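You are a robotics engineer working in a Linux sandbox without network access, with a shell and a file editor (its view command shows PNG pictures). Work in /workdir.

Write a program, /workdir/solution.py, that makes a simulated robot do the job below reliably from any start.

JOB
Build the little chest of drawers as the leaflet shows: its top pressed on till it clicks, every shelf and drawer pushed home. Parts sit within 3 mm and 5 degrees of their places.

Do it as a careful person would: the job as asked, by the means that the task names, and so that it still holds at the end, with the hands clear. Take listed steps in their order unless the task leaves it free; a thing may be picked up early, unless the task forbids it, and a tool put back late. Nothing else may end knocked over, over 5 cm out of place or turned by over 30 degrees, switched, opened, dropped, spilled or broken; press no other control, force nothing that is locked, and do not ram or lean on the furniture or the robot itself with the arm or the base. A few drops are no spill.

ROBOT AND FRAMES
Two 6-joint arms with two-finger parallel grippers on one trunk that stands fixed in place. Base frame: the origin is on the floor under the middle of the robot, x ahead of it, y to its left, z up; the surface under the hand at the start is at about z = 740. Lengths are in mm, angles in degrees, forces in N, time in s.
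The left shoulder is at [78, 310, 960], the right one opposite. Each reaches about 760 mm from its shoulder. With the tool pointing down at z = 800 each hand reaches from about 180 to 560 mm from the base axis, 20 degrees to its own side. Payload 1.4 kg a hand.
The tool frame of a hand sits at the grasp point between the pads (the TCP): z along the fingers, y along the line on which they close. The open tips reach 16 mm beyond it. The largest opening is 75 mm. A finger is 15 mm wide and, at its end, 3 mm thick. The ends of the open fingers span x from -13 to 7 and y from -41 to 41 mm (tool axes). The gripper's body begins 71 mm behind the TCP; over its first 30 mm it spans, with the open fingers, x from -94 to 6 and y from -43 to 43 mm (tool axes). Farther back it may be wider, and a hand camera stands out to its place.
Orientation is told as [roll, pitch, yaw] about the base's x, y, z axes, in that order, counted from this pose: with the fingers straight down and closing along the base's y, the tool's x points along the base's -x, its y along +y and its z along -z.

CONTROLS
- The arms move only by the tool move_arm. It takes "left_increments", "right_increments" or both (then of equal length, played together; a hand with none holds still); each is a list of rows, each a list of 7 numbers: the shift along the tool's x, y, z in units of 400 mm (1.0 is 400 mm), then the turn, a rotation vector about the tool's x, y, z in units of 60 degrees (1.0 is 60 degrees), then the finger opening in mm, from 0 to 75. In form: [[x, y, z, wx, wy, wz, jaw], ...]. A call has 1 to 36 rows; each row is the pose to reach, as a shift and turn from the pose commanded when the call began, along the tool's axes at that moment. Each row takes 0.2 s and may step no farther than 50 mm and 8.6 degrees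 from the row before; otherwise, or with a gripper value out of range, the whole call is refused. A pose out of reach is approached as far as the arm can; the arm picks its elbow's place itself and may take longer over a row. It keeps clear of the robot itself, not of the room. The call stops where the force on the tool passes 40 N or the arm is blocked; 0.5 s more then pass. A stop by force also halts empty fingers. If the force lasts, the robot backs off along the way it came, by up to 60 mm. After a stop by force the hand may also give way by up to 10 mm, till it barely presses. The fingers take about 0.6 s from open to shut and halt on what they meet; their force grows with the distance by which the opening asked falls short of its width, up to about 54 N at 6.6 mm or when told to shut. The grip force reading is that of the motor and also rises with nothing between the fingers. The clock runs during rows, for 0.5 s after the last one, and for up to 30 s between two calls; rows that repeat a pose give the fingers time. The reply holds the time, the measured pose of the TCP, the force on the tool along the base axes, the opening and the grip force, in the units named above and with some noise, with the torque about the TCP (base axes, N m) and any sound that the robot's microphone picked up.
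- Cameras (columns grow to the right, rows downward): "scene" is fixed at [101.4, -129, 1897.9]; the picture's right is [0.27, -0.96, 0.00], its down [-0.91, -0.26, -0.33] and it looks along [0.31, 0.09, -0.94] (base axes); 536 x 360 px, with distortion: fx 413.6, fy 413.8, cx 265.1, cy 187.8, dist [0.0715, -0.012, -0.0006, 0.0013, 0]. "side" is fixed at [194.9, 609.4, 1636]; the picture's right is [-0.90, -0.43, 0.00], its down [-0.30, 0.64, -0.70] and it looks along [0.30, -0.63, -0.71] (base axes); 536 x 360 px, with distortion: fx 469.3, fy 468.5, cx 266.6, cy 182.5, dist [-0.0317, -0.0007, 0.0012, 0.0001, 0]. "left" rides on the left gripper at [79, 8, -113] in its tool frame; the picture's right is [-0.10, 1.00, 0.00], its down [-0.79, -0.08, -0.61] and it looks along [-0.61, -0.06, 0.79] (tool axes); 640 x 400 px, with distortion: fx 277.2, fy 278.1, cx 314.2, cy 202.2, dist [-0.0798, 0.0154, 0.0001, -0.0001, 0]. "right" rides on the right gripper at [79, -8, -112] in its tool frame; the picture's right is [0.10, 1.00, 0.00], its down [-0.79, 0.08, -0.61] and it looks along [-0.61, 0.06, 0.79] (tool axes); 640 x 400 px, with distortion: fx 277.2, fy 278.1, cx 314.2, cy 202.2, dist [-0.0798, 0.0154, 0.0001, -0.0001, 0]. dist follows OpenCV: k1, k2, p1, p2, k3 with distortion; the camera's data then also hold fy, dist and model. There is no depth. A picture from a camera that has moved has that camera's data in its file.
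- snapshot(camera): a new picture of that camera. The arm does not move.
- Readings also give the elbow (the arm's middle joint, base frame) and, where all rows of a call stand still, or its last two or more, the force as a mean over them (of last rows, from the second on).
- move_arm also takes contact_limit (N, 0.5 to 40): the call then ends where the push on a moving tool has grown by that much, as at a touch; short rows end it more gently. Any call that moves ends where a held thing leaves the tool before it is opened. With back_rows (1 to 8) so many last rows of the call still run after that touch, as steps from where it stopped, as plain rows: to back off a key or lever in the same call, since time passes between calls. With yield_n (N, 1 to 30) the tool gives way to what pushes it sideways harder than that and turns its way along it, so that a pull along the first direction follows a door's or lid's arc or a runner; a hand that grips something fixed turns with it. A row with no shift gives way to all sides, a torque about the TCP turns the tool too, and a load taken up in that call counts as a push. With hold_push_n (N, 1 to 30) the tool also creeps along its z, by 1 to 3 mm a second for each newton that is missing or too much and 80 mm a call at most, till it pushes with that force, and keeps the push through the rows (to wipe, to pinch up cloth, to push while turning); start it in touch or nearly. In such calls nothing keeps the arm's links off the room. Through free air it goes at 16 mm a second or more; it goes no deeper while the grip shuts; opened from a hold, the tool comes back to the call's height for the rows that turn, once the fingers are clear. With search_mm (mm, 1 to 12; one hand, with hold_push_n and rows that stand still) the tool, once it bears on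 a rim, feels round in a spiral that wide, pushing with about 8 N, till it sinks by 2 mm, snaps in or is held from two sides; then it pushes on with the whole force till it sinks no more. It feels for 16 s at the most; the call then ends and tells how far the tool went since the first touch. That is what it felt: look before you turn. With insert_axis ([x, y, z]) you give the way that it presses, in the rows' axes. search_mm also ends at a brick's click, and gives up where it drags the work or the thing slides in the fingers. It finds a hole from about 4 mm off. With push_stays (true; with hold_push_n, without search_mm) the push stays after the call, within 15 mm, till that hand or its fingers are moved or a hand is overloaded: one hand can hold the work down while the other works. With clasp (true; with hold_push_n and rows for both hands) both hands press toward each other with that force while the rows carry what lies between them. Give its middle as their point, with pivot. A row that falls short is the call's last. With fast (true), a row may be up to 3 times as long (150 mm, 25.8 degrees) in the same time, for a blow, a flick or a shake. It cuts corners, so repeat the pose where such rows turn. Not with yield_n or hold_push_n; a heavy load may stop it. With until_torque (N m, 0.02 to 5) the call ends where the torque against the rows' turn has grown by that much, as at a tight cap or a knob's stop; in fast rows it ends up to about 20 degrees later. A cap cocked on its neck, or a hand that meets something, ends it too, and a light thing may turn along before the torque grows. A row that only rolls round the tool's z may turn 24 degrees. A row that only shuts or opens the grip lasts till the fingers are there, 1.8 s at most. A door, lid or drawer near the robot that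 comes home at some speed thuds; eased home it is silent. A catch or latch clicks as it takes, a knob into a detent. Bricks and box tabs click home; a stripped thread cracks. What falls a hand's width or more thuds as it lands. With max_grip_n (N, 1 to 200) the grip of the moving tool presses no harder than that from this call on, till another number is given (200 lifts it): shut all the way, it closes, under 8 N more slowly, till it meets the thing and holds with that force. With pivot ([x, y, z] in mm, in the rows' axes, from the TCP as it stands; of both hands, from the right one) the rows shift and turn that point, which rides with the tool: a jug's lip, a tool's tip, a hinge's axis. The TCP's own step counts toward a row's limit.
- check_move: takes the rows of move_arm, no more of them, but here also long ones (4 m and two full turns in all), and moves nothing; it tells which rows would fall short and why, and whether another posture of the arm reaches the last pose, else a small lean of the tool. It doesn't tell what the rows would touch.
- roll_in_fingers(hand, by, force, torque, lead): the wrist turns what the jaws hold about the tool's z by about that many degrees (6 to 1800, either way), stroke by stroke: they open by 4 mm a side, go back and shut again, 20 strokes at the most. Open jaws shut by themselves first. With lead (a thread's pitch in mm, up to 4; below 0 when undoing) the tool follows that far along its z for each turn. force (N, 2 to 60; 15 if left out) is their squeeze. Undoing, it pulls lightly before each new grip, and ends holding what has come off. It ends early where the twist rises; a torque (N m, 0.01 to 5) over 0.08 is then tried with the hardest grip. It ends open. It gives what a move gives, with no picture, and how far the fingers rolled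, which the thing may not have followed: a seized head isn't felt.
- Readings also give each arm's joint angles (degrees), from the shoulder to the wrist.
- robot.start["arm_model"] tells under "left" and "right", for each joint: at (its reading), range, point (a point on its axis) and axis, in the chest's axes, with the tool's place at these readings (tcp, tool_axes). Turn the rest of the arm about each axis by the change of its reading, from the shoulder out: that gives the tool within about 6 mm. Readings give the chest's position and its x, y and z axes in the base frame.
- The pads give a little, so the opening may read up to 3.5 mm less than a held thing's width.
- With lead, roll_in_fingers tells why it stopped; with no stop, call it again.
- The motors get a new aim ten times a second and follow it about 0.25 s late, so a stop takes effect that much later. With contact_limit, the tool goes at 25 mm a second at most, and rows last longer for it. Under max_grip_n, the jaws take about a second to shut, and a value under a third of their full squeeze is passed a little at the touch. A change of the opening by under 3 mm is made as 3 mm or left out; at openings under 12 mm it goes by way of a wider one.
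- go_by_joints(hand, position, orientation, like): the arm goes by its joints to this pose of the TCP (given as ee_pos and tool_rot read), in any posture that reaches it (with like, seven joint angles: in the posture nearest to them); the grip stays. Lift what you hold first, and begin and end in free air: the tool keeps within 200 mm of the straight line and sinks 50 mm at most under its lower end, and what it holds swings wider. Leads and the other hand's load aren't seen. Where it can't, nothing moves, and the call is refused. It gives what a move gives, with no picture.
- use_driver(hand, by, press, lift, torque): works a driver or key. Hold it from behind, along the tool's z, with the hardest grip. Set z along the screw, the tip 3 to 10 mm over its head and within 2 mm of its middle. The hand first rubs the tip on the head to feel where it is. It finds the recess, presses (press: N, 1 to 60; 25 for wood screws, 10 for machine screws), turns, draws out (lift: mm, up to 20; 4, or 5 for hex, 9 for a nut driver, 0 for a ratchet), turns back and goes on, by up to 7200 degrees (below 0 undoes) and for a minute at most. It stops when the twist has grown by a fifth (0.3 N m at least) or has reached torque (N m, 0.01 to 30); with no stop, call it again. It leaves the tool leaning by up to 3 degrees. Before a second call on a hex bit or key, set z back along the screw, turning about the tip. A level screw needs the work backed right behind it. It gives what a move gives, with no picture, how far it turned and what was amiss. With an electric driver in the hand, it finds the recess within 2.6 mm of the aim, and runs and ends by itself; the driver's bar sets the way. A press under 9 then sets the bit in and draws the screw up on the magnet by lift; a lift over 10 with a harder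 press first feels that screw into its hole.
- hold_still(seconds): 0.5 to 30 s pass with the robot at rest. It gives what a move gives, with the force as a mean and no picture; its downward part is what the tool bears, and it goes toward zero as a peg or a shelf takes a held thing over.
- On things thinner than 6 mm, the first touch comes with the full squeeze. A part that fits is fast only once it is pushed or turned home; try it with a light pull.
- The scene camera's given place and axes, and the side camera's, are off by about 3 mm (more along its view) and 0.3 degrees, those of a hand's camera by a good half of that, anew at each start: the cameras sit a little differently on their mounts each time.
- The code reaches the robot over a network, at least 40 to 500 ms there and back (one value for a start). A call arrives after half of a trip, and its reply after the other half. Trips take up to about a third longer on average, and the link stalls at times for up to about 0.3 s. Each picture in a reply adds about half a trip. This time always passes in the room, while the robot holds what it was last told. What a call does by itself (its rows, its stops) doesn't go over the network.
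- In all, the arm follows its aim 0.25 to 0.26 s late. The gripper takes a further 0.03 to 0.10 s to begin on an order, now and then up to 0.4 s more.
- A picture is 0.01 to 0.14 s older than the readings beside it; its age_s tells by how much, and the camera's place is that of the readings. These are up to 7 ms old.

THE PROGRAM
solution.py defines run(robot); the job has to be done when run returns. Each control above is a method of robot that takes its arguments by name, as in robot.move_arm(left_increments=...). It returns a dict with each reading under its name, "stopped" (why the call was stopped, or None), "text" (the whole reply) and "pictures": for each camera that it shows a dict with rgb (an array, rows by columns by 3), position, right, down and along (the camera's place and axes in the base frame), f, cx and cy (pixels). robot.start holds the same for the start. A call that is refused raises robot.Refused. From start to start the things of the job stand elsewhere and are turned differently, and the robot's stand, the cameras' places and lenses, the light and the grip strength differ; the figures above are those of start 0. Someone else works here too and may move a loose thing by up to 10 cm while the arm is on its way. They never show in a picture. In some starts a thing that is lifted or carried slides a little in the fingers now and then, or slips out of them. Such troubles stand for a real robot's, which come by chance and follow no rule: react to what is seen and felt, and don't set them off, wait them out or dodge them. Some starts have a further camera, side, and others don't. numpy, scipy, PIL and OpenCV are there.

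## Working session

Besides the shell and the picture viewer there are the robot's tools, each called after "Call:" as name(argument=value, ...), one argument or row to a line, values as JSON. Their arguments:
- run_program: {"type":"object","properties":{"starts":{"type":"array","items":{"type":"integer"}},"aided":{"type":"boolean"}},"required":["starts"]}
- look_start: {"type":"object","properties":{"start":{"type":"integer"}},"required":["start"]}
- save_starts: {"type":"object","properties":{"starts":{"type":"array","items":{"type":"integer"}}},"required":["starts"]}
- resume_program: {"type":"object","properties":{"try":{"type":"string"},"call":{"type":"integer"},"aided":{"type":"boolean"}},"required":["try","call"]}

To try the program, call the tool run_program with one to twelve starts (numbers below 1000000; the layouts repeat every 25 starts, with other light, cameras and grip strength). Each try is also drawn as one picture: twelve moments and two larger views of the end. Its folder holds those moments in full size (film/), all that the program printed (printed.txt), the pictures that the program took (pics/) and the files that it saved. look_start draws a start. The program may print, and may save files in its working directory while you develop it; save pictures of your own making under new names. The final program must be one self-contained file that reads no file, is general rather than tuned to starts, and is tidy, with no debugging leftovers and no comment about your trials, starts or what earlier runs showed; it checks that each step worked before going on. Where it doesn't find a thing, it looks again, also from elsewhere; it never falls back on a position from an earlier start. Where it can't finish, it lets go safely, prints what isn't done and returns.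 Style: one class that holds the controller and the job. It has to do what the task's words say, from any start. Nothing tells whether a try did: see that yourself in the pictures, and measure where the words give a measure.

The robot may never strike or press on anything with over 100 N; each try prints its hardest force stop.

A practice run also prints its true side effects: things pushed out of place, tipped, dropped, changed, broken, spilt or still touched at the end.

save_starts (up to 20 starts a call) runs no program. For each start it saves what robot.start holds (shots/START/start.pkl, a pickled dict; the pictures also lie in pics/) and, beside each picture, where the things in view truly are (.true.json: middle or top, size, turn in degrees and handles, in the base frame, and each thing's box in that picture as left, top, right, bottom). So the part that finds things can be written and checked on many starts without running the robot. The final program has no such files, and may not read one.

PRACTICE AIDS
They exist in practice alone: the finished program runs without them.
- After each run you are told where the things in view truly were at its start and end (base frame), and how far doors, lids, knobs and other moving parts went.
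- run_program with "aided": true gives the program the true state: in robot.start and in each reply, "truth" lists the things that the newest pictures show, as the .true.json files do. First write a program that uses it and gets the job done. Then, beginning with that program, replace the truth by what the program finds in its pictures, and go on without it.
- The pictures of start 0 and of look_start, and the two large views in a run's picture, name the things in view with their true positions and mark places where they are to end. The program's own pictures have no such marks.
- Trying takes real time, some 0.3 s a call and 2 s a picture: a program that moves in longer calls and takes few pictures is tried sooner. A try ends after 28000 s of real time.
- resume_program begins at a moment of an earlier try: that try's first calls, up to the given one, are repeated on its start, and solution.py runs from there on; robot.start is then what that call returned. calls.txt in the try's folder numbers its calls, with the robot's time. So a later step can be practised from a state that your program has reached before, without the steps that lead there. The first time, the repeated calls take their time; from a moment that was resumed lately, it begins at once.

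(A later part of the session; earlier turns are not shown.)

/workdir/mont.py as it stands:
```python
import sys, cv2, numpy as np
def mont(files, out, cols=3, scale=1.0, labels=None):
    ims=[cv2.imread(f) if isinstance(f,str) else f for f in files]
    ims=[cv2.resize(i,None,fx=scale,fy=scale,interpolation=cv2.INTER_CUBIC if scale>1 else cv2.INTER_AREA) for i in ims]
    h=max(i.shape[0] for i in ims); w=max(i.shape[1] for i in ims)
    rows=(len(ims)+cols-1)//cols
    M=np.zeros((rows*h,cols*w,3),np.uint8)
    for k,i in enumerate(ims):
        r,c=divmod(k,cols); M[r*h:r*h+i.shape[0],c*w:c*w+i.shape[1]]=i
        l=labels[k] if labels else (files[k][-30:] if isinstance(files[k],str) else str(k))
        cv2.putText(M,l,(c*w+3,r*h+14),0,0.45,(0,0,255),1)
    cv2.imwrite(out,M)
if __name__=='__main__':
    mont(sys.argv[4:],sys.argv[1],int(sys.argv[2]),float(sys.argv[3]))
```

View /workdir/tmp/a.png

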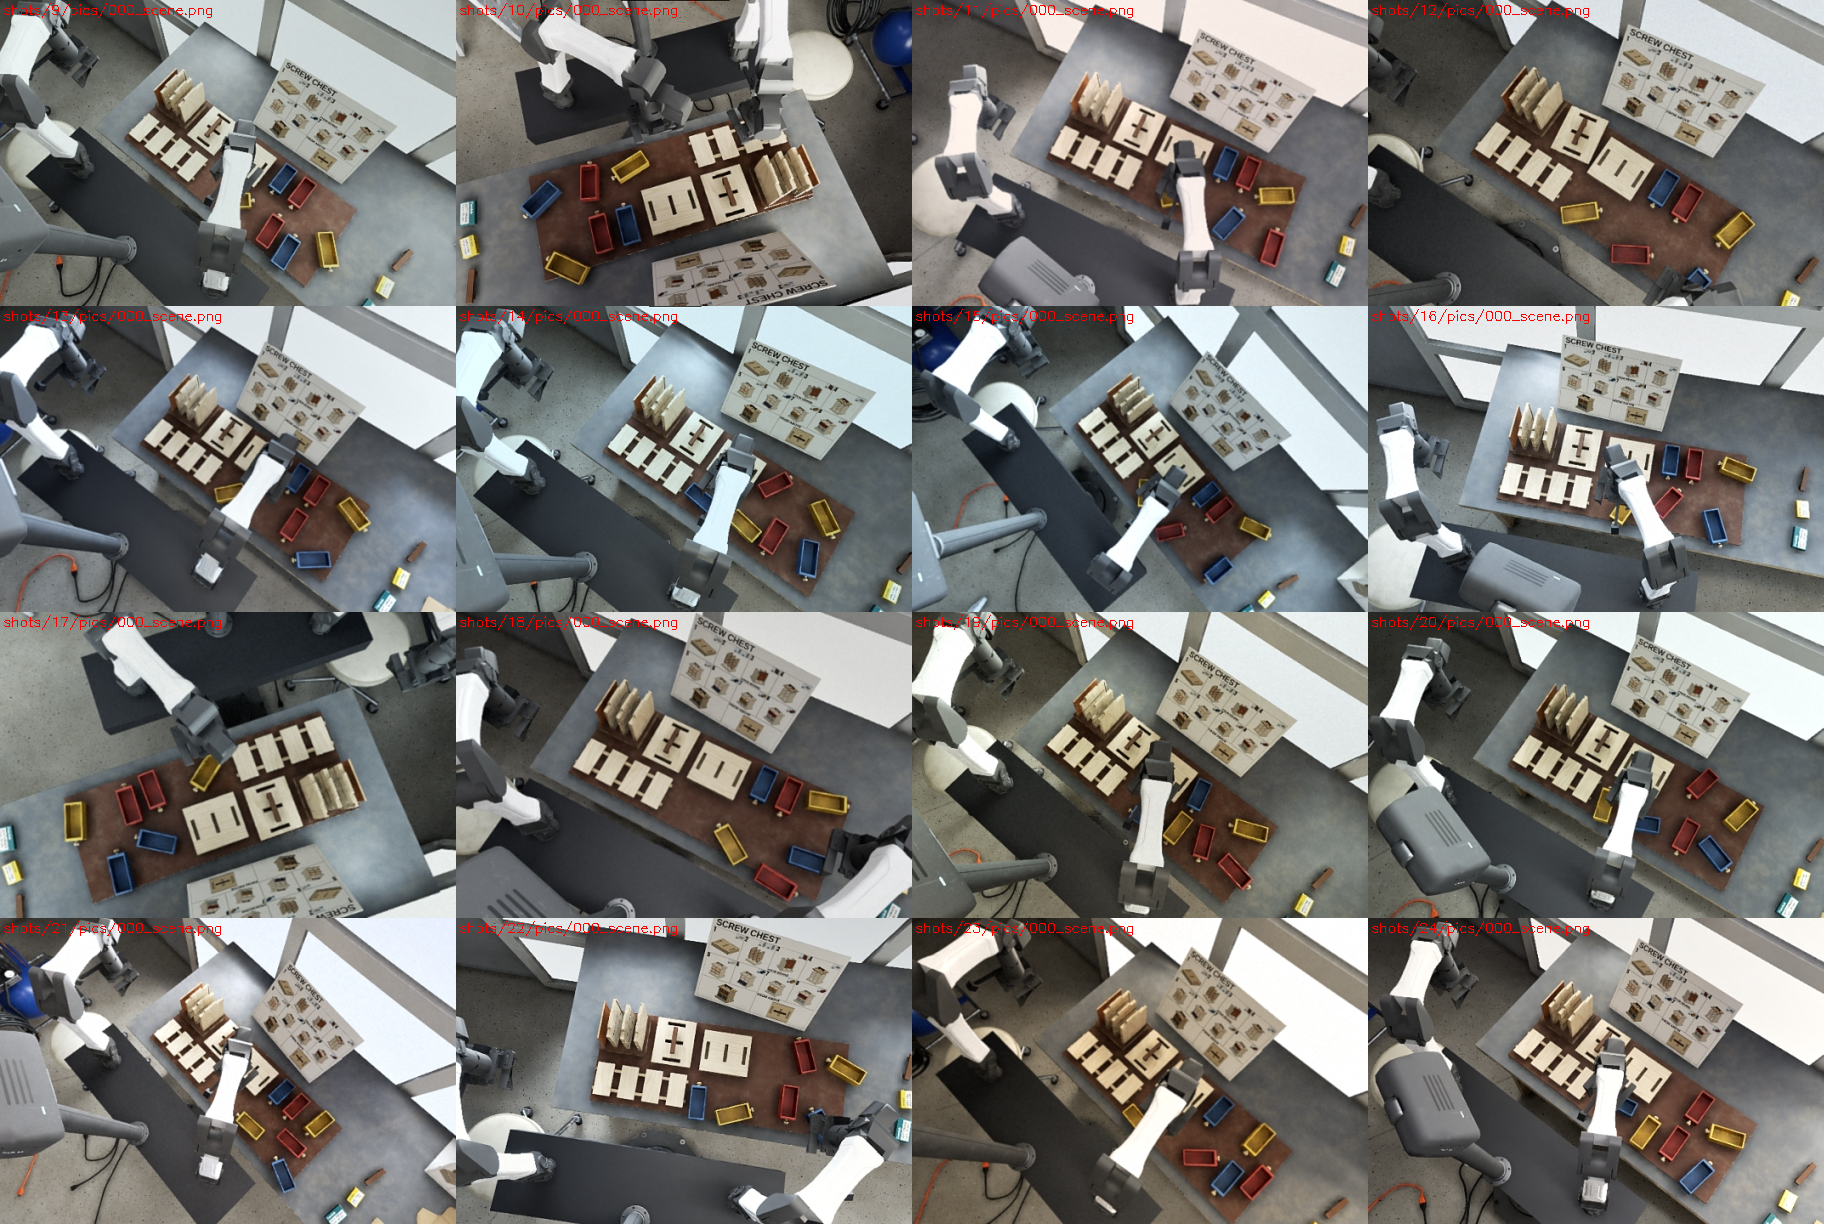

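```bash
cd /workdir; mkdir -p src; cat > src/kin.py <<'E'
import numpy as np, time, pickle, cv2
from scipy.spatial.transform import Rotation as Rot
R0=np.diag([-1.,1.,-1.])
def rpy(r,p,y): return Rot.from_euler('xyz',[r,p,y],degrees=True).as_matrix()
def tool_R(r,p,y): return rpy(r,p,y)@R0
def to_rpy(R): return Rot.from_matrix(R@R0).as_euler('xyz',degrees=True)
def pose(R,t):
    T=np.eye(4); T[:3,:3]=R; T[:3,3]=t; return T
def inv(T): return pose(T[:3,:3].T,-T[:3,:3].T@T[:3,3])
def expm(w): return cv2.Rodrigues(np.asarray(w,float))[0]
def logm(R): return Rot.from_matrix(R).as_rotvec()
class Kin:
    def __init__(s,start,hand):
        m=start['arm_model'][hand]; k=[0,1,3,4,5,6]
        s.q0=np.radians(m['at'])[k]; s.rng=np.radians(m['range'])[k]
        s.pt=np.array(m['point'])[k]+[0,0,960.]
        s.ax=np.array(m['axis'])[k]; s.ax/=np.linalg.norm(s.ax,axis=1)[:,None]
        u,_,vt=np.linalg.svd(np.array(m['tool_axes']).T)
        s.T0=pose(u@vt,np.array(m['tcp'])+[0,0,960.])
    def fk(s,q,full=False):
        R=np.eye(3); t=np.zeros(3); P=[];A=[]
        for i in range(6):
            P.append(R@s.pt[i]+t); A.append(R@s.ax[i])
            Ri=expm(s.ax[i]*(q[i]-s.q0[i]))
            t=t+R@(s.pt[i]-Ri@s.pt[i]); R=R@Ri
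        T=pose(R,t)@s.T0
        return (T,np.array(P),np.array(A)) if full else T
    def jac(s,q):
        T,P,A=s.fk(q,True)
        return T,np.vstack([np.cross(A,T[:3,3]-P).T,A.T])
    def ik(s,T,q=None,it=60):
        q=(s.q0 if q is None else q).copy(); W=np.array([1,1,1,200,200,200.])
        for _ in range(it):
            C,J=s.jac(q); e=np.r_[T[:3,3]-C[:3,3],logm(T[:3,:3]@C[:3,:3].T)]*W
            if np.linalg.norm(e)<0.02: break
            Jw=J*W[:,None]; d=np.linalg.solve(Jw.T@Jw+25*np.eye(6),Jw.T@e)
            d*=min(1,0.4/np.abs(d).max()); q=np.clip(q+d,s.rng[:,0],s.rng[:,1])
        return q,np.linalg.norm(e)
E
python3 - <<'E'
import sys; sys.path.insert(0,'/workdir/src')
from kin import *
np.set_printoptions(precision=1,suppress=True,linewidth=150)
d=pickle.load(open('shots/0/start.pkl','rb'))
for h in ('left','right'):
    K=Kin(d,h)
    print(to_rpy(K.T0[:3,:3]),d[h+'_tool_rot'])
    T,P,A=K.fk(np.radians([0,0,90,0,90,0]),True); print(T,P,A.round(3),sep='\n')
    for s in range(1,25,4):
        e=pickle.load(open(f'shots/{s}/start.pkl','rb'))
        T=K.fk(np.radians(e[h+'_joint angles'])[[0,1,3,4,5,6]]); print(T[:3,3]-e[h+'_ee_pos'],to_rpy(T[:3,:3])-e[h+'_tool_rot'])
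for s in range(0,25,3):
    e=pickle.load(open(f'shots/{s}/start.pkl','rb'))
    for h in ('left','right'):
        p=e['pictures'][h]; C=pose(np.c_[p['right'],p['down'],p['along']],p['position']); T=pose(tool_R(*e[h+'_tool_rot']),e[h+'_ee_pos'])
        X=inv(T)@C; print(h,X[:3,3],np.degrees(logm(X[:3,:3])),p['f'],p['fy'],p['cx'],p['cy'],p['dist'].tolist(),p['rgb'].shape)
E
```

```text
[0.6 0.6 0.3] [0.6, 0.6, 0.3]
[[  -0.     0.     1.   565.3]
 [  -0.     1.    -0.   299.9]
 [  -1.    -0.    -0.  1240. ]
 [   0.     0.     0.     1. ]]
[[  60.   300.   919.1]
 [  80.   300.   960. ]
 [  80.   300.  1224. ]
 [ 325.1  299.9 1284. ]
 [ 399.   300.  1323.4]
 [ 434.3  300.  1283.9]]
[[ 0.  0. -1.]
 [ 0.  1.  0.]
 [ 0.  1. -0.]
 [ 0.  1. -0.]
 [ 0. -0.  1.]
 [-1.  0.  0.]]
[-0.2 -0.1  0.3] [ 0.1 -0.  -0. ]
[ 0.1  0.1 -0.2] [ 0.   0.1 -0. ]
[0.3 0.2 0.1] [ 0.  -0.  -0.1]
[-0.2 -0.2 -0.1] [-0. -0.  0.]
[-0.2 -0.3 -0.1] [-0.1  0.  -0. ]
[0.2 0.  0.4] [ 0.1 -0.  -0.1]
[-0.4  0.  -0.2] [-0.4, 0.0, -0.2]
[[  -0.    -0.     1.   565.3]
 [   0.     1.     0.  -300. ]
 [  -1.     0.    -0.  1239.9]
 [   0.     0.     0.     1. ]]
[[  60.  -300.   919.1]
 [  80.  -300.   960. ]
 [  80.  -300.  1224. ]
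 [ 325.1 -300.  1284. ]
 [ 399.  -300.  1323.4]
 [ 434.4 -300.  1283.9]]
[[ 0.  0.  1.]
 [-0.  1.  0.]
 [-0.  1.  0.]
 [-0.  1. -0.]
 [-0. -0. -1.]
 [ 1.  0. -0.]]
[-0.3 -0.2 -0.1] [0.  0.1 0. ]
[-0.1 -0.3 -0.2] [-0.1  0.  -0. ]
[-0.   0.2 -0.2] [-0.  -0.   0.1]
[ 0.1  0.  -0.1] [0. 0. 0.]
[-0.1  0.1  0. ] [ 0.1 -0.1  0. ]
[-0.  -0.2  0. ] [ 0.1  0.  -0. ]
left [  78.8    8.  -111.6] [-28.4 -31.4  91.8] 277.2 278.1 314.2 202.2 [-0.0798, 0.0154, 0.0001, -0.0001, 0.0] (400, 640, 3)
right [  77.9   -7.7 -112.7] [-30.5 -27.7  81.1] 277.2 278.1 314.2 202.2 [-0.0798, 0.0154, 0.0001, -0.0001, 0.0] (400, 640, 3)
left [  78.7    8.3 -111.6] [-28.5 -31.4  91.7] 277.2 278.1 314.2 202.2 [-0.0798, 0.0154, 0.0001, -0.0001, 0.0] (400, 640, 3)
right [  78.6   -8.1 -112.9] [-30.7 -27.8  81.1] 277.2 278.1 314.2 202.2 [-0.0798, 0.0154, 0.0001, -0.0001, 0.0] (400, 640, 3)
left [  78.7    7.2 -111.7] [-28.5 -31.3  91.7] 277.2 278.1 314.2 202.2 [-0.0798, 0.0154, 0.0001, -0.0001, 0.0] (400, 640, 3)
right [  79.2   -8.  -113.1] [-30.6 -27.7  81. ] 277.2 278.1 314.2 202.2 [-0.0798, 0.0154, 0.0001, -0.0001, 0.0] (400, 640, 3)
left [  78.3    8.3 -111.4] [-28.3 -31.3  91.8] 277.2 278.1 314.2 202.2 [-0.0798, 0.0154, 0.0001, -0.0001, 0.0] (400, 640, 3)
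right [  78.3   -8.3 -113. ] [-30.4 -27.7  81.1] 277.2 278.1 314.2 202.2 [-0.0798, 0.0154, 0.0001, -0.0001, 0.0] (400, 640, 3)
left [  79.     7.1 -111.5] [-28.4 -31.3  91.7] 277.2 278.1 314.2 202.2 [-0.0798, 0.0154, 0.0001, -0.0001, 0.0] (400, 640, 3)
right [  80.1   -7.8 -113.2] [-30.5 -27.7  81.1] 277.2 278.1 314.2 202.2 [-0.0798, 0.0154, 0.0001, -0.0001, 0.0] (400, 640, 3)
left [  78.4    8.1 -111.4] [-28.4 -31.2  91.7] 277.2 278.1 314.2 202.2 [-0.0798, 0.0154, 0.0001, -0.0001, 0.0] (400, 640, 3)
right [  78.2   -8.  -113. ] [-30.6 -27.7  81. ] 277.2 278.1 314.2 202.2 [-0.0798, 0.0154, 0.0001, -0.0001, 0.0] (400, 640, 3)
left [  79.6    7.7 -111.3] [-28.4 -31.4  91.8] 277.2 278.1 314.2 202.2 [-0.0798, 0.0154, 0.0001, -0.0001, 0.0] (400, 640, 3)
right [  79.1   -7.4 -113.1] [-30.5 -27.7  81.1] 277.2 278.1 314.2 202.2 [-0.0798, 0.0154, 0.0001, -0.0001, 0.0] (400, 640, 3)
left [  79.2    7.1 -111.3] [-28.5 -31.3  91.8] 277.2 278.1 314.2 202.2 [-0.0798, 0.0154, 0.0001, -0.0001, 0.0] (400, 640, 3)
right [  79.8   -7.7 -113.1] [-30.6 -27.6  81.1] 277.2 278.1 314.2 202.2 [-0.0798, 0.0154, 0.0001, -0.0001, 0.0] (400, 640, 3)
left [  79.     8.1 -111.8] [-28.6 -31.2  91.8] 277.2 278.1 314.2 202.2 [-0.0798, 0.0154, 0.0001, -0.0001, 0.0] (400, 640, 3)
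right [  78.4   -7.1 -113. ] [-30.7 -27.7  81.2] 277.2 278.1 314.2 202.2 [-0.0798, 0.0154, 0.0001, -0.0001, 0.0] (400, 640, 3)
```

```bash
cd /workdir; cat > src/xbase.py <<'E'
class X:
    def __init__(s,robot):
        s.r=robot; s.last=robot.start; s.K={h:Kin(robot.start,h) for h in('left','right')} if 'arm_model' in robot.start else None
        s.cmd={h:s.meas(h) for h in('left','right')}; s.jaw={'left':75.,'right':75.}; s.log=[]
    def meas(s,h): return pose(tool_R(*s.last[h+'_tool_rot']),s.last[h+'_ee_pos'])
    def rec(s,tag,r):
        s.last=r
        d={k:v for k,v in r.items() if k!='pictures'}; d['tag']=tag; d['cmd']={h:T.copy() for h,T in s.cmd.items()}
        s.log.append(d); return d
    def snap(s,cam,tag=''):
        r=s.r.snapshot(camera=cam)
        d={k:v for k,v in r.items() if k!='pictures'}; d['tag']='snap '+tag; d['pic']=dict(r['pictures'][cam]); d['cam']=cam
        d['state']={k:v for k,v in s.last.items() if k not in('pictures','truth')}
        s.log.append(d); return r
    def rows(s,h,T,jaw,step=30,turn=6,hold=1):
        D=inv(s.cmd[h])@T; w=np.degrees(logm(D[:3,:3]))
        n=max(1,int(np.ceil(max(np.linalg.norm(D[:3,3])/step,np.linalg.norm(w)/turn))))
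        return [[*(D[:3,3]*f/400),*(w*f/60),jaw] for f in list(np.arange(1,n+1)/n)+[1]*hold]
    def move(s,h,T,jaw=None,tag='',step=30,turn=6,hold=1,**k):
        if jaw is not None: s.jaw[h]=jaw
        rows=s.rows(h,T,s.jaw[h],step,turn,hold)
        t=time.time()
        r=s.r.move_arm(**{h+'_increments':[[float(x) for x in row] for row in rows]},**k); s.cmd[h]=T.copy(); s.rec(tag,r)
        M=s.meas(h)
        print(tag,h,'t',r['clock'],'err',(M[:3,3]-T[:3,3]).round(1),np.degrees(logm(M[:3,:3]@T[:3,:3].T)).round(1),'F',r[h+'_ft_force'],'gap',r[h+'_finger_gap'],r['stopped'],'%.1fs'%(time.time()-t))
        return r
    def save(s): pickle.dump(s.log,open('log.pkl','wb'))
def P(x,y,z,r=0,p=0,w=0): return pose(tool_R(r,p,w),[x,y,z])
E
cat > src/x1.py <<'E'
def run(robot):
    x=X(robot)
    print(list(robot.start.keys())); print(robot.start.get('truth'))
    r=x.move('right',P(400,-300,1000,0,-10,20),tag='a')
    print(r['text']); print(list(r.keys()), list(r['pictures'].keys()))
    x.move('right',P(620,-100,980,0,-45,15),tag='leaf')
    t=time.time(); r=x.snap('right','leaf'); print(time.time()-t); print(r['text']); print(list(r.keys()))
    x.move('right',P(640,-160,980,0,-45,5),tag='leaf2'); x.snap('right','leaf2')
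    x.move('right',P(500,-160,860,0,0,0),tag='pl'); x.snap('right','pl')
    x.move('right',P(400,-160,860,0,-10,0),tag='pl2'); x.snap('right','pl2')
    x.move('right',P(300,-400,1000,0,0,0),tag='home')
    x.move('left',P(420,250,1000,0,0,0),tag='rack'); x.snap('left','rack')
    x.move('left',P(440,184,930,0,-20,0),tag='rack2'); x.snap('left','rack2')
    x.move('left',P(440,184,1000,0,-20,0),tag='rack2')
    x.move('left',P(520,184,980,0,-10,0),tag='rack3'); x.snap('left','rack3')
    x.move('left',P(300,150,860,0,0,0),tag='shelf'); x.snap('left','shelf')
    x.move('left',P(440,40,880,0,-10,-15),tag='top'); x.snap('left','top')
    x.save()
E
cat src/kin.py src/xbase.py src/x1.py > solution.py
```

```text
(no output)
```

Call:
run_program(
  starts=[0],
  aided=true,
)

```text
start 0: the program ran to its end; ended at 26 s after 21 calls; force stops 0; side effects: none; picture: runs/004_start0/film.png
truly, at the start (base frame, mm): chest side middle [556.0, 228.0, 833.0], turned -90.0 degrees; chest divider middle [550.0, 184.0, 833.0], turned -90.0 degrees; chest side middle [556.0, 140.0, 833.0], turned -90.0 degrees; chest back panel middle [550.0, 267.0, 820.0], turned 0.0 degrees; chest shelf middle [375.0, 250.0, 761.0], turned -90.0 degrees; chest shelf middle [375.0, 164.0, 761.0], turned -90.0 degrees; chest shelf middle [375.0, 78.0, 761.0], turned -90.0 degrees; chest shelf middle [375.0, -8.0, 761.0], turned -90.0 degrees; blue screw drawer middle [439.0, -551.0, 768.0], turned 160.0 degrees; blue screw drawer middle [542.0, -310.0, 768.0], turned -90.0 degrees; yellow screw drawer middle [381.0, -281.0, 768.0], turned -16.0 degrees; yellow screw drawer middle [552.0, -557.0, 768.0], turned -156.0 degrees; red screw drawer middle [543.0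, -395.0, 768.0], turned -90.0 degrees; red screw drawer middle [383.0, -395.0, 768.0], turned -90.0 degrees; chest top middle [545.0, 27.0, 771.0], turned 0.0 degrees; hinge box middle [360.0, -785.0, 748.0], turned -6.0 degrees
truly, at the end (base frame, mm): chest side middle [556.0, 228.0, 833.0], turned -90.0 degrees; chest divider middle [550.0, 184.0, 833.0], turned -90.0 degrees; chest side middle [556.0, 140.0, 833.0], turned -90.0 degrees; chest back panel middle [550.0, 267.0, 820.0], turned 0.0 degrees; chest shelf middle [375.0, 250.0, 761.0], turned -90.0 degrees; chest shelf middle [375.0, 164.0, 761.0], turned -90.0 degrees; chest shelf middle [375.0, 78.0, 761.0], turned -90.0 degrees; chest shelf middle [375.0, -8.0, 761.0], turned -90.0 degrees; blue screw drawer middle [439.0, -551.0, 768.0], turned 160.0 degrees; blue screw drawer middle [542.0, -310.0, 768.0], turned -90.0 degrees; yellow screw drawer middle [381.0, -281.0, 768.0], turned -16.0 degrees; yellow screw drawer middle [552.0, -557.0, 768.0], turned -156.0 degrees; red screw drawer middle [543.0, -395.0, 768.0], turned -90.0 degrees; red screw drawer middle [383.0, -395.0, 768.0], turned -90.0 degrees; chest top middle [545.0, 27.0, 771.0], turned 0.0 degrees; chest parts board middle [465.0, -150.0, 755.0], turned -90.0 degrees
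hinge box', 'centre': [360.0, -785.0, 748.0], 'size': [75.0, 45.0, 16.0], 'yaw': -6.0, 'tilt': 0, 'foot_top_z': [740.0, 756.0]}]
a right t 2.4 err [-2.4 -2.3  2.2] [-0.2 -0.3  0.1] F [-5.9, -1.0, -3.2] gap 74.9 None 0.6s
clock: 2.4
left_ee_pos: [276.4, 445.0, 973.6]
left_tool_rot: [0.7, 0.6, 0.2]
left_ft_force: [0.0, -0.1, -0.8]
left_ft_torque: [0.0, 0.01, 0.03]
left_finger_gap: 74.9
left_grip_force: 0.1
left_joint angles: [-28.6, 5.9, 0.0, 99.9, 74.4, 90.9, -28.4]
left_elbow: [100.9, 322.9, 1223.0]
right_ee_pos: [397.6, -302.3, 1002.2]
right_tool_rot: [-0.3, -10.2, 20.2]
right_ft_force: [-5.9, -1.0, -3.2]
right_ft_torque: [-0.07, -0.02, 0.02]
right_finger_gap: 74.9
right_grip_force: 0.0
right_joint angles: [0.5, 14.9, 0.0, 81.8, 73.7, 86.9, -19.4]
right_elbow: [147.9, -299.1, 1215.0]
right joints allow a turn about the tool's z of: [140.0, -100.0]
chest position: [0.1, -0.0, 960.1]
chest axes: [[1.0, 0.0, 0.0], [0.0, 1.0, 0.0], [0.0, 0.0, 1.0]]
['stopped', 'text', 'clock', 'left_ee_pos', 'left_tool_rot', 'left_ft_force', 'left_ft_torque', 'left_finger_gap', 'left_grip_force', 'left_joint angles', 'left_elbow', 'right_ee_pos', 'right_tool_rot', 'right_ft_force', 'right_ft_torque', 'right_finger_gap', 'right_grip_force', 'right_joint angles', 'right_elbow', "right joints allow a turn about the tool's z of", 'chest position', 'chest axes', 'truth', 'pictures'] []
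leaf right t 5.2 err [-2.2 -3.4  2.9] [-0.1  0.6  0.4] F [-7.6, -3.9, -1.7] gap 74.9 None 0.7s
0.9249782562255859
taken
['stopped', 'text', 'taken', 'truth', 'pictures']
leaf2 right t 6.8 err [-0.5  5.8  7. ] [ 0.5 -0.5  1. ] F [-12.2, -3.3, -4.9] gap 74.9 None 0.4s
pl right t 9.3 err [ 3.6 -2.2  3.5] [-0.2 -0.9  0.2] F [-8.9, -2.7, -0.6] gap 74.9 None 0.6s
pl2 right t 11.1 err [-0.2 -0.6 -2. ] [0.1 1.1 0.4] F [6.7, 2.1, 0.5] gap 74.9 None 0.4s
home right t 14.1 err [ 0.5 -2.1  0.6] [-0.3  0.3  0. ] F [0.1, 1.0, -1.3] gap 74.9 None 0.7s
rack left t 16.5 err [-5.7  6.   0.5] [-0.1 -0.9 -0.3] F [-8.3, 1.9, -4.3] gap 74.9 None 0.6s
rack2 left t 18.3 err [-4.9  5.8 -6.4] [-0.3  0.7 -0.2] F [5.7, -1.0, 0.9] gap 74.9 None 0.4s
rack2 left t 19.8 err [ -4.9   6.2 -13.7] [-0.2  1.  -0.2] F [-0.8, 0.2, -2.6] gap 74.9 None 0.4s
rack3 left t 21.1 err [-14.4   5.5  -0.8] [ 0.7 -1.1  0.2] F [-3.4, -0.8, -0.8] gap 74.9 None 0.3s
shelf left t 23.8 err [-7.5  9.5 -6.4] [ 0.8 -0.5 -0.4] F [4.6, -2.1, -0.7] gap 74.9 None 0.6s
top left t 26.0 err [-6.8  6.6 -2.2] [-0.9 -1.   0.5] F [-7.9, 6.1, -1.3] gap 74.9 None 0.5s
```

```bash
cd /workdir; ls runs/004_start0 runs/004_start0/pics; cat runs/004_start0/calls.txt | cut -c1-200 | head -8; python3 mont.py tmp/a.png 1 2.2 runs/004_start0/pics/*_right.png; python3 - <<'E'
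import pickle,cv2,sys
sys.path.insert(0,'/workdir')
from mont import mont
L=pickle.load(open('/workdir/runs/004_start0/log.pkl','rb'))
S=[d for d in L if 'pic' in d]
for d in S: print(d['tag'],d['taken'],[t['name'] for t in d['truth']])
ims=[d['pic']['rgb'][::-1,::-1,::-1].copy() for d in S]
print(S[0]['pic'].keys())
mont(ims[:2],'/workdir/tmp/a.png',1,2.4)
mont(ims[2:4],'/workdir/tmp/b.png',1,2.4)
mont(ims[4:7],'/workdir/tmp/c.png',2,1.5)
E
```

```text
runs/004_start0:
calls.txt
film
film.png
log.pkl
pics
printed.txt
solution.py

runs/004_start0/pics:
000_left.json
000_left.png
000_right.json
000_right.png
000_scene.json
000_scene.png
000_side.json
000_side.png
004_right.json
004_right.png
006_right.json
006_right.png
008_right.json
008_right.png
011_right.json
011_right.png
015_left.json
015_left.png
017_left.json
017_left.png
020_left.json
020_left.png
023_left.json
023_left.png
025_left.json
025_left.png
1 2.4 s move_arm
2 5.2 s move_arm
3 5.3 s snapshot
4 6.8 s move_arm
5 6.9 s snapshot
6 9.3 s move_arm
7 9.4 s snapshot
8 11.1 s move_arm
snap leaf  ['chest side', 'chest divider', 'chest side', 'chest back panel', 'chest shelf', 'chest shelf', 'chest shelf', 'chest shelf', 'blue screw drawer', 'blue screw drawer', 'yellow screw drawer', 'yellow screw drawer', 'red screw drawer', 'red screw drawer', 'chest top', 'chest leaflet']
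snap leaf2  ['chest side', 'chest divider', 'chest side', 'chest back panel', 'chest shelf', 'chest shelf', 'chest shelf', 'chest shelf', 'blue screw drawer', 'blue screw drawer', 'yellow screw drawer', 'yellow screw drawer', 'red screw drawer', 'red screw drawer', 'chest top', 'chest leaflet']
snap pl  ['chest side', 'chest divider', 'chest side', 'chest back panel', 'chest shelf', 'chest shelf', 'chest shelf', 'chest shelf', 'blue screw drawer', 'blue screw drawer', 'yellow screw drawer', 'yellow screw drawer', 'red screw drawer', 'red screw drawer', 'chest top', 'chest plinth']
snap pl2  ['chest side', 'chest divider', 'chest side', 'chest back panel', 'chest shelf', 'chest shelf', 'chest shelf', 'chest shelf', 'blue screw drawer', 'blue screw drawer', 'yellow screw drawer', 'yellow screw drawer', 'red screw drawer', 'red screw drawer', 'chest top', 'chest parts board']
snap rack  ['chest side', 'chest divider', 'chest side', 'chest back panel', 'chest shelf', 'chest shelf', 'chest shelf', 'chest shelf', 'blue screw drawer', 'blue screw drawer', 'yellow screw drawer', 'yellow screw drawer', 'red screw drawer', 'red screw drawer', 'chest top', 'chest plinth']
snap rack2  ['chest side', 'chest divider', 'chest side', 'chest back panel', 'chest shelf', 'chest shelf', 'chest shelf', 'chest shelf', 'blue screw drawer', 'blue screw drawer', 'yellow screw drawer', 'yellow screw drawer', 'red screw drawer', 'red screw drawer', 'chest top', 'chest parts board']
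snap rack3  ['chest side', 'chest divider', 'chest side', 'chest back panel', 'chest shelf', 'chest shelf', 'chest shelf', 'chest shelf', 'blue screw drawer', 'blue screw drawer', 'yellow screw drawer', 'yellow screw drawer', 'red screw drawer', 'red screw drawer', 'chest top', 'chest parts board']
snap shelf  ['chest side', 'chest divider', 'chest side', 'chest back panel', 'chest shelf', 'chest shelf', 'chest shelf', 'chest shelf', 'blue screw drawer', 'blue screw drawer', 'yellow screw drawer', 'yellow screw drawer', 'red screw drawer', 'red screw drawer', 'chest top', 'chest parts board']
snap top  ['chest side', 'chest divider', 'chest side', 'chest back panel', 'chest shelf', 'chest shelf', 'chest shelf', 'chest shelf', 'blue screw drawer', 'blue screw drawer', 'yellow screw drawer', 'yellow screw drawer', 'red screw drawer', 'red screw drawer', 'chest top', 'chest parts board']
dict_keys(['position', 'right', 'down', 'along', 'f', 'cx', 'cy', 'fy', 'dist', 'model', 'age_s', 'rgb'])
```

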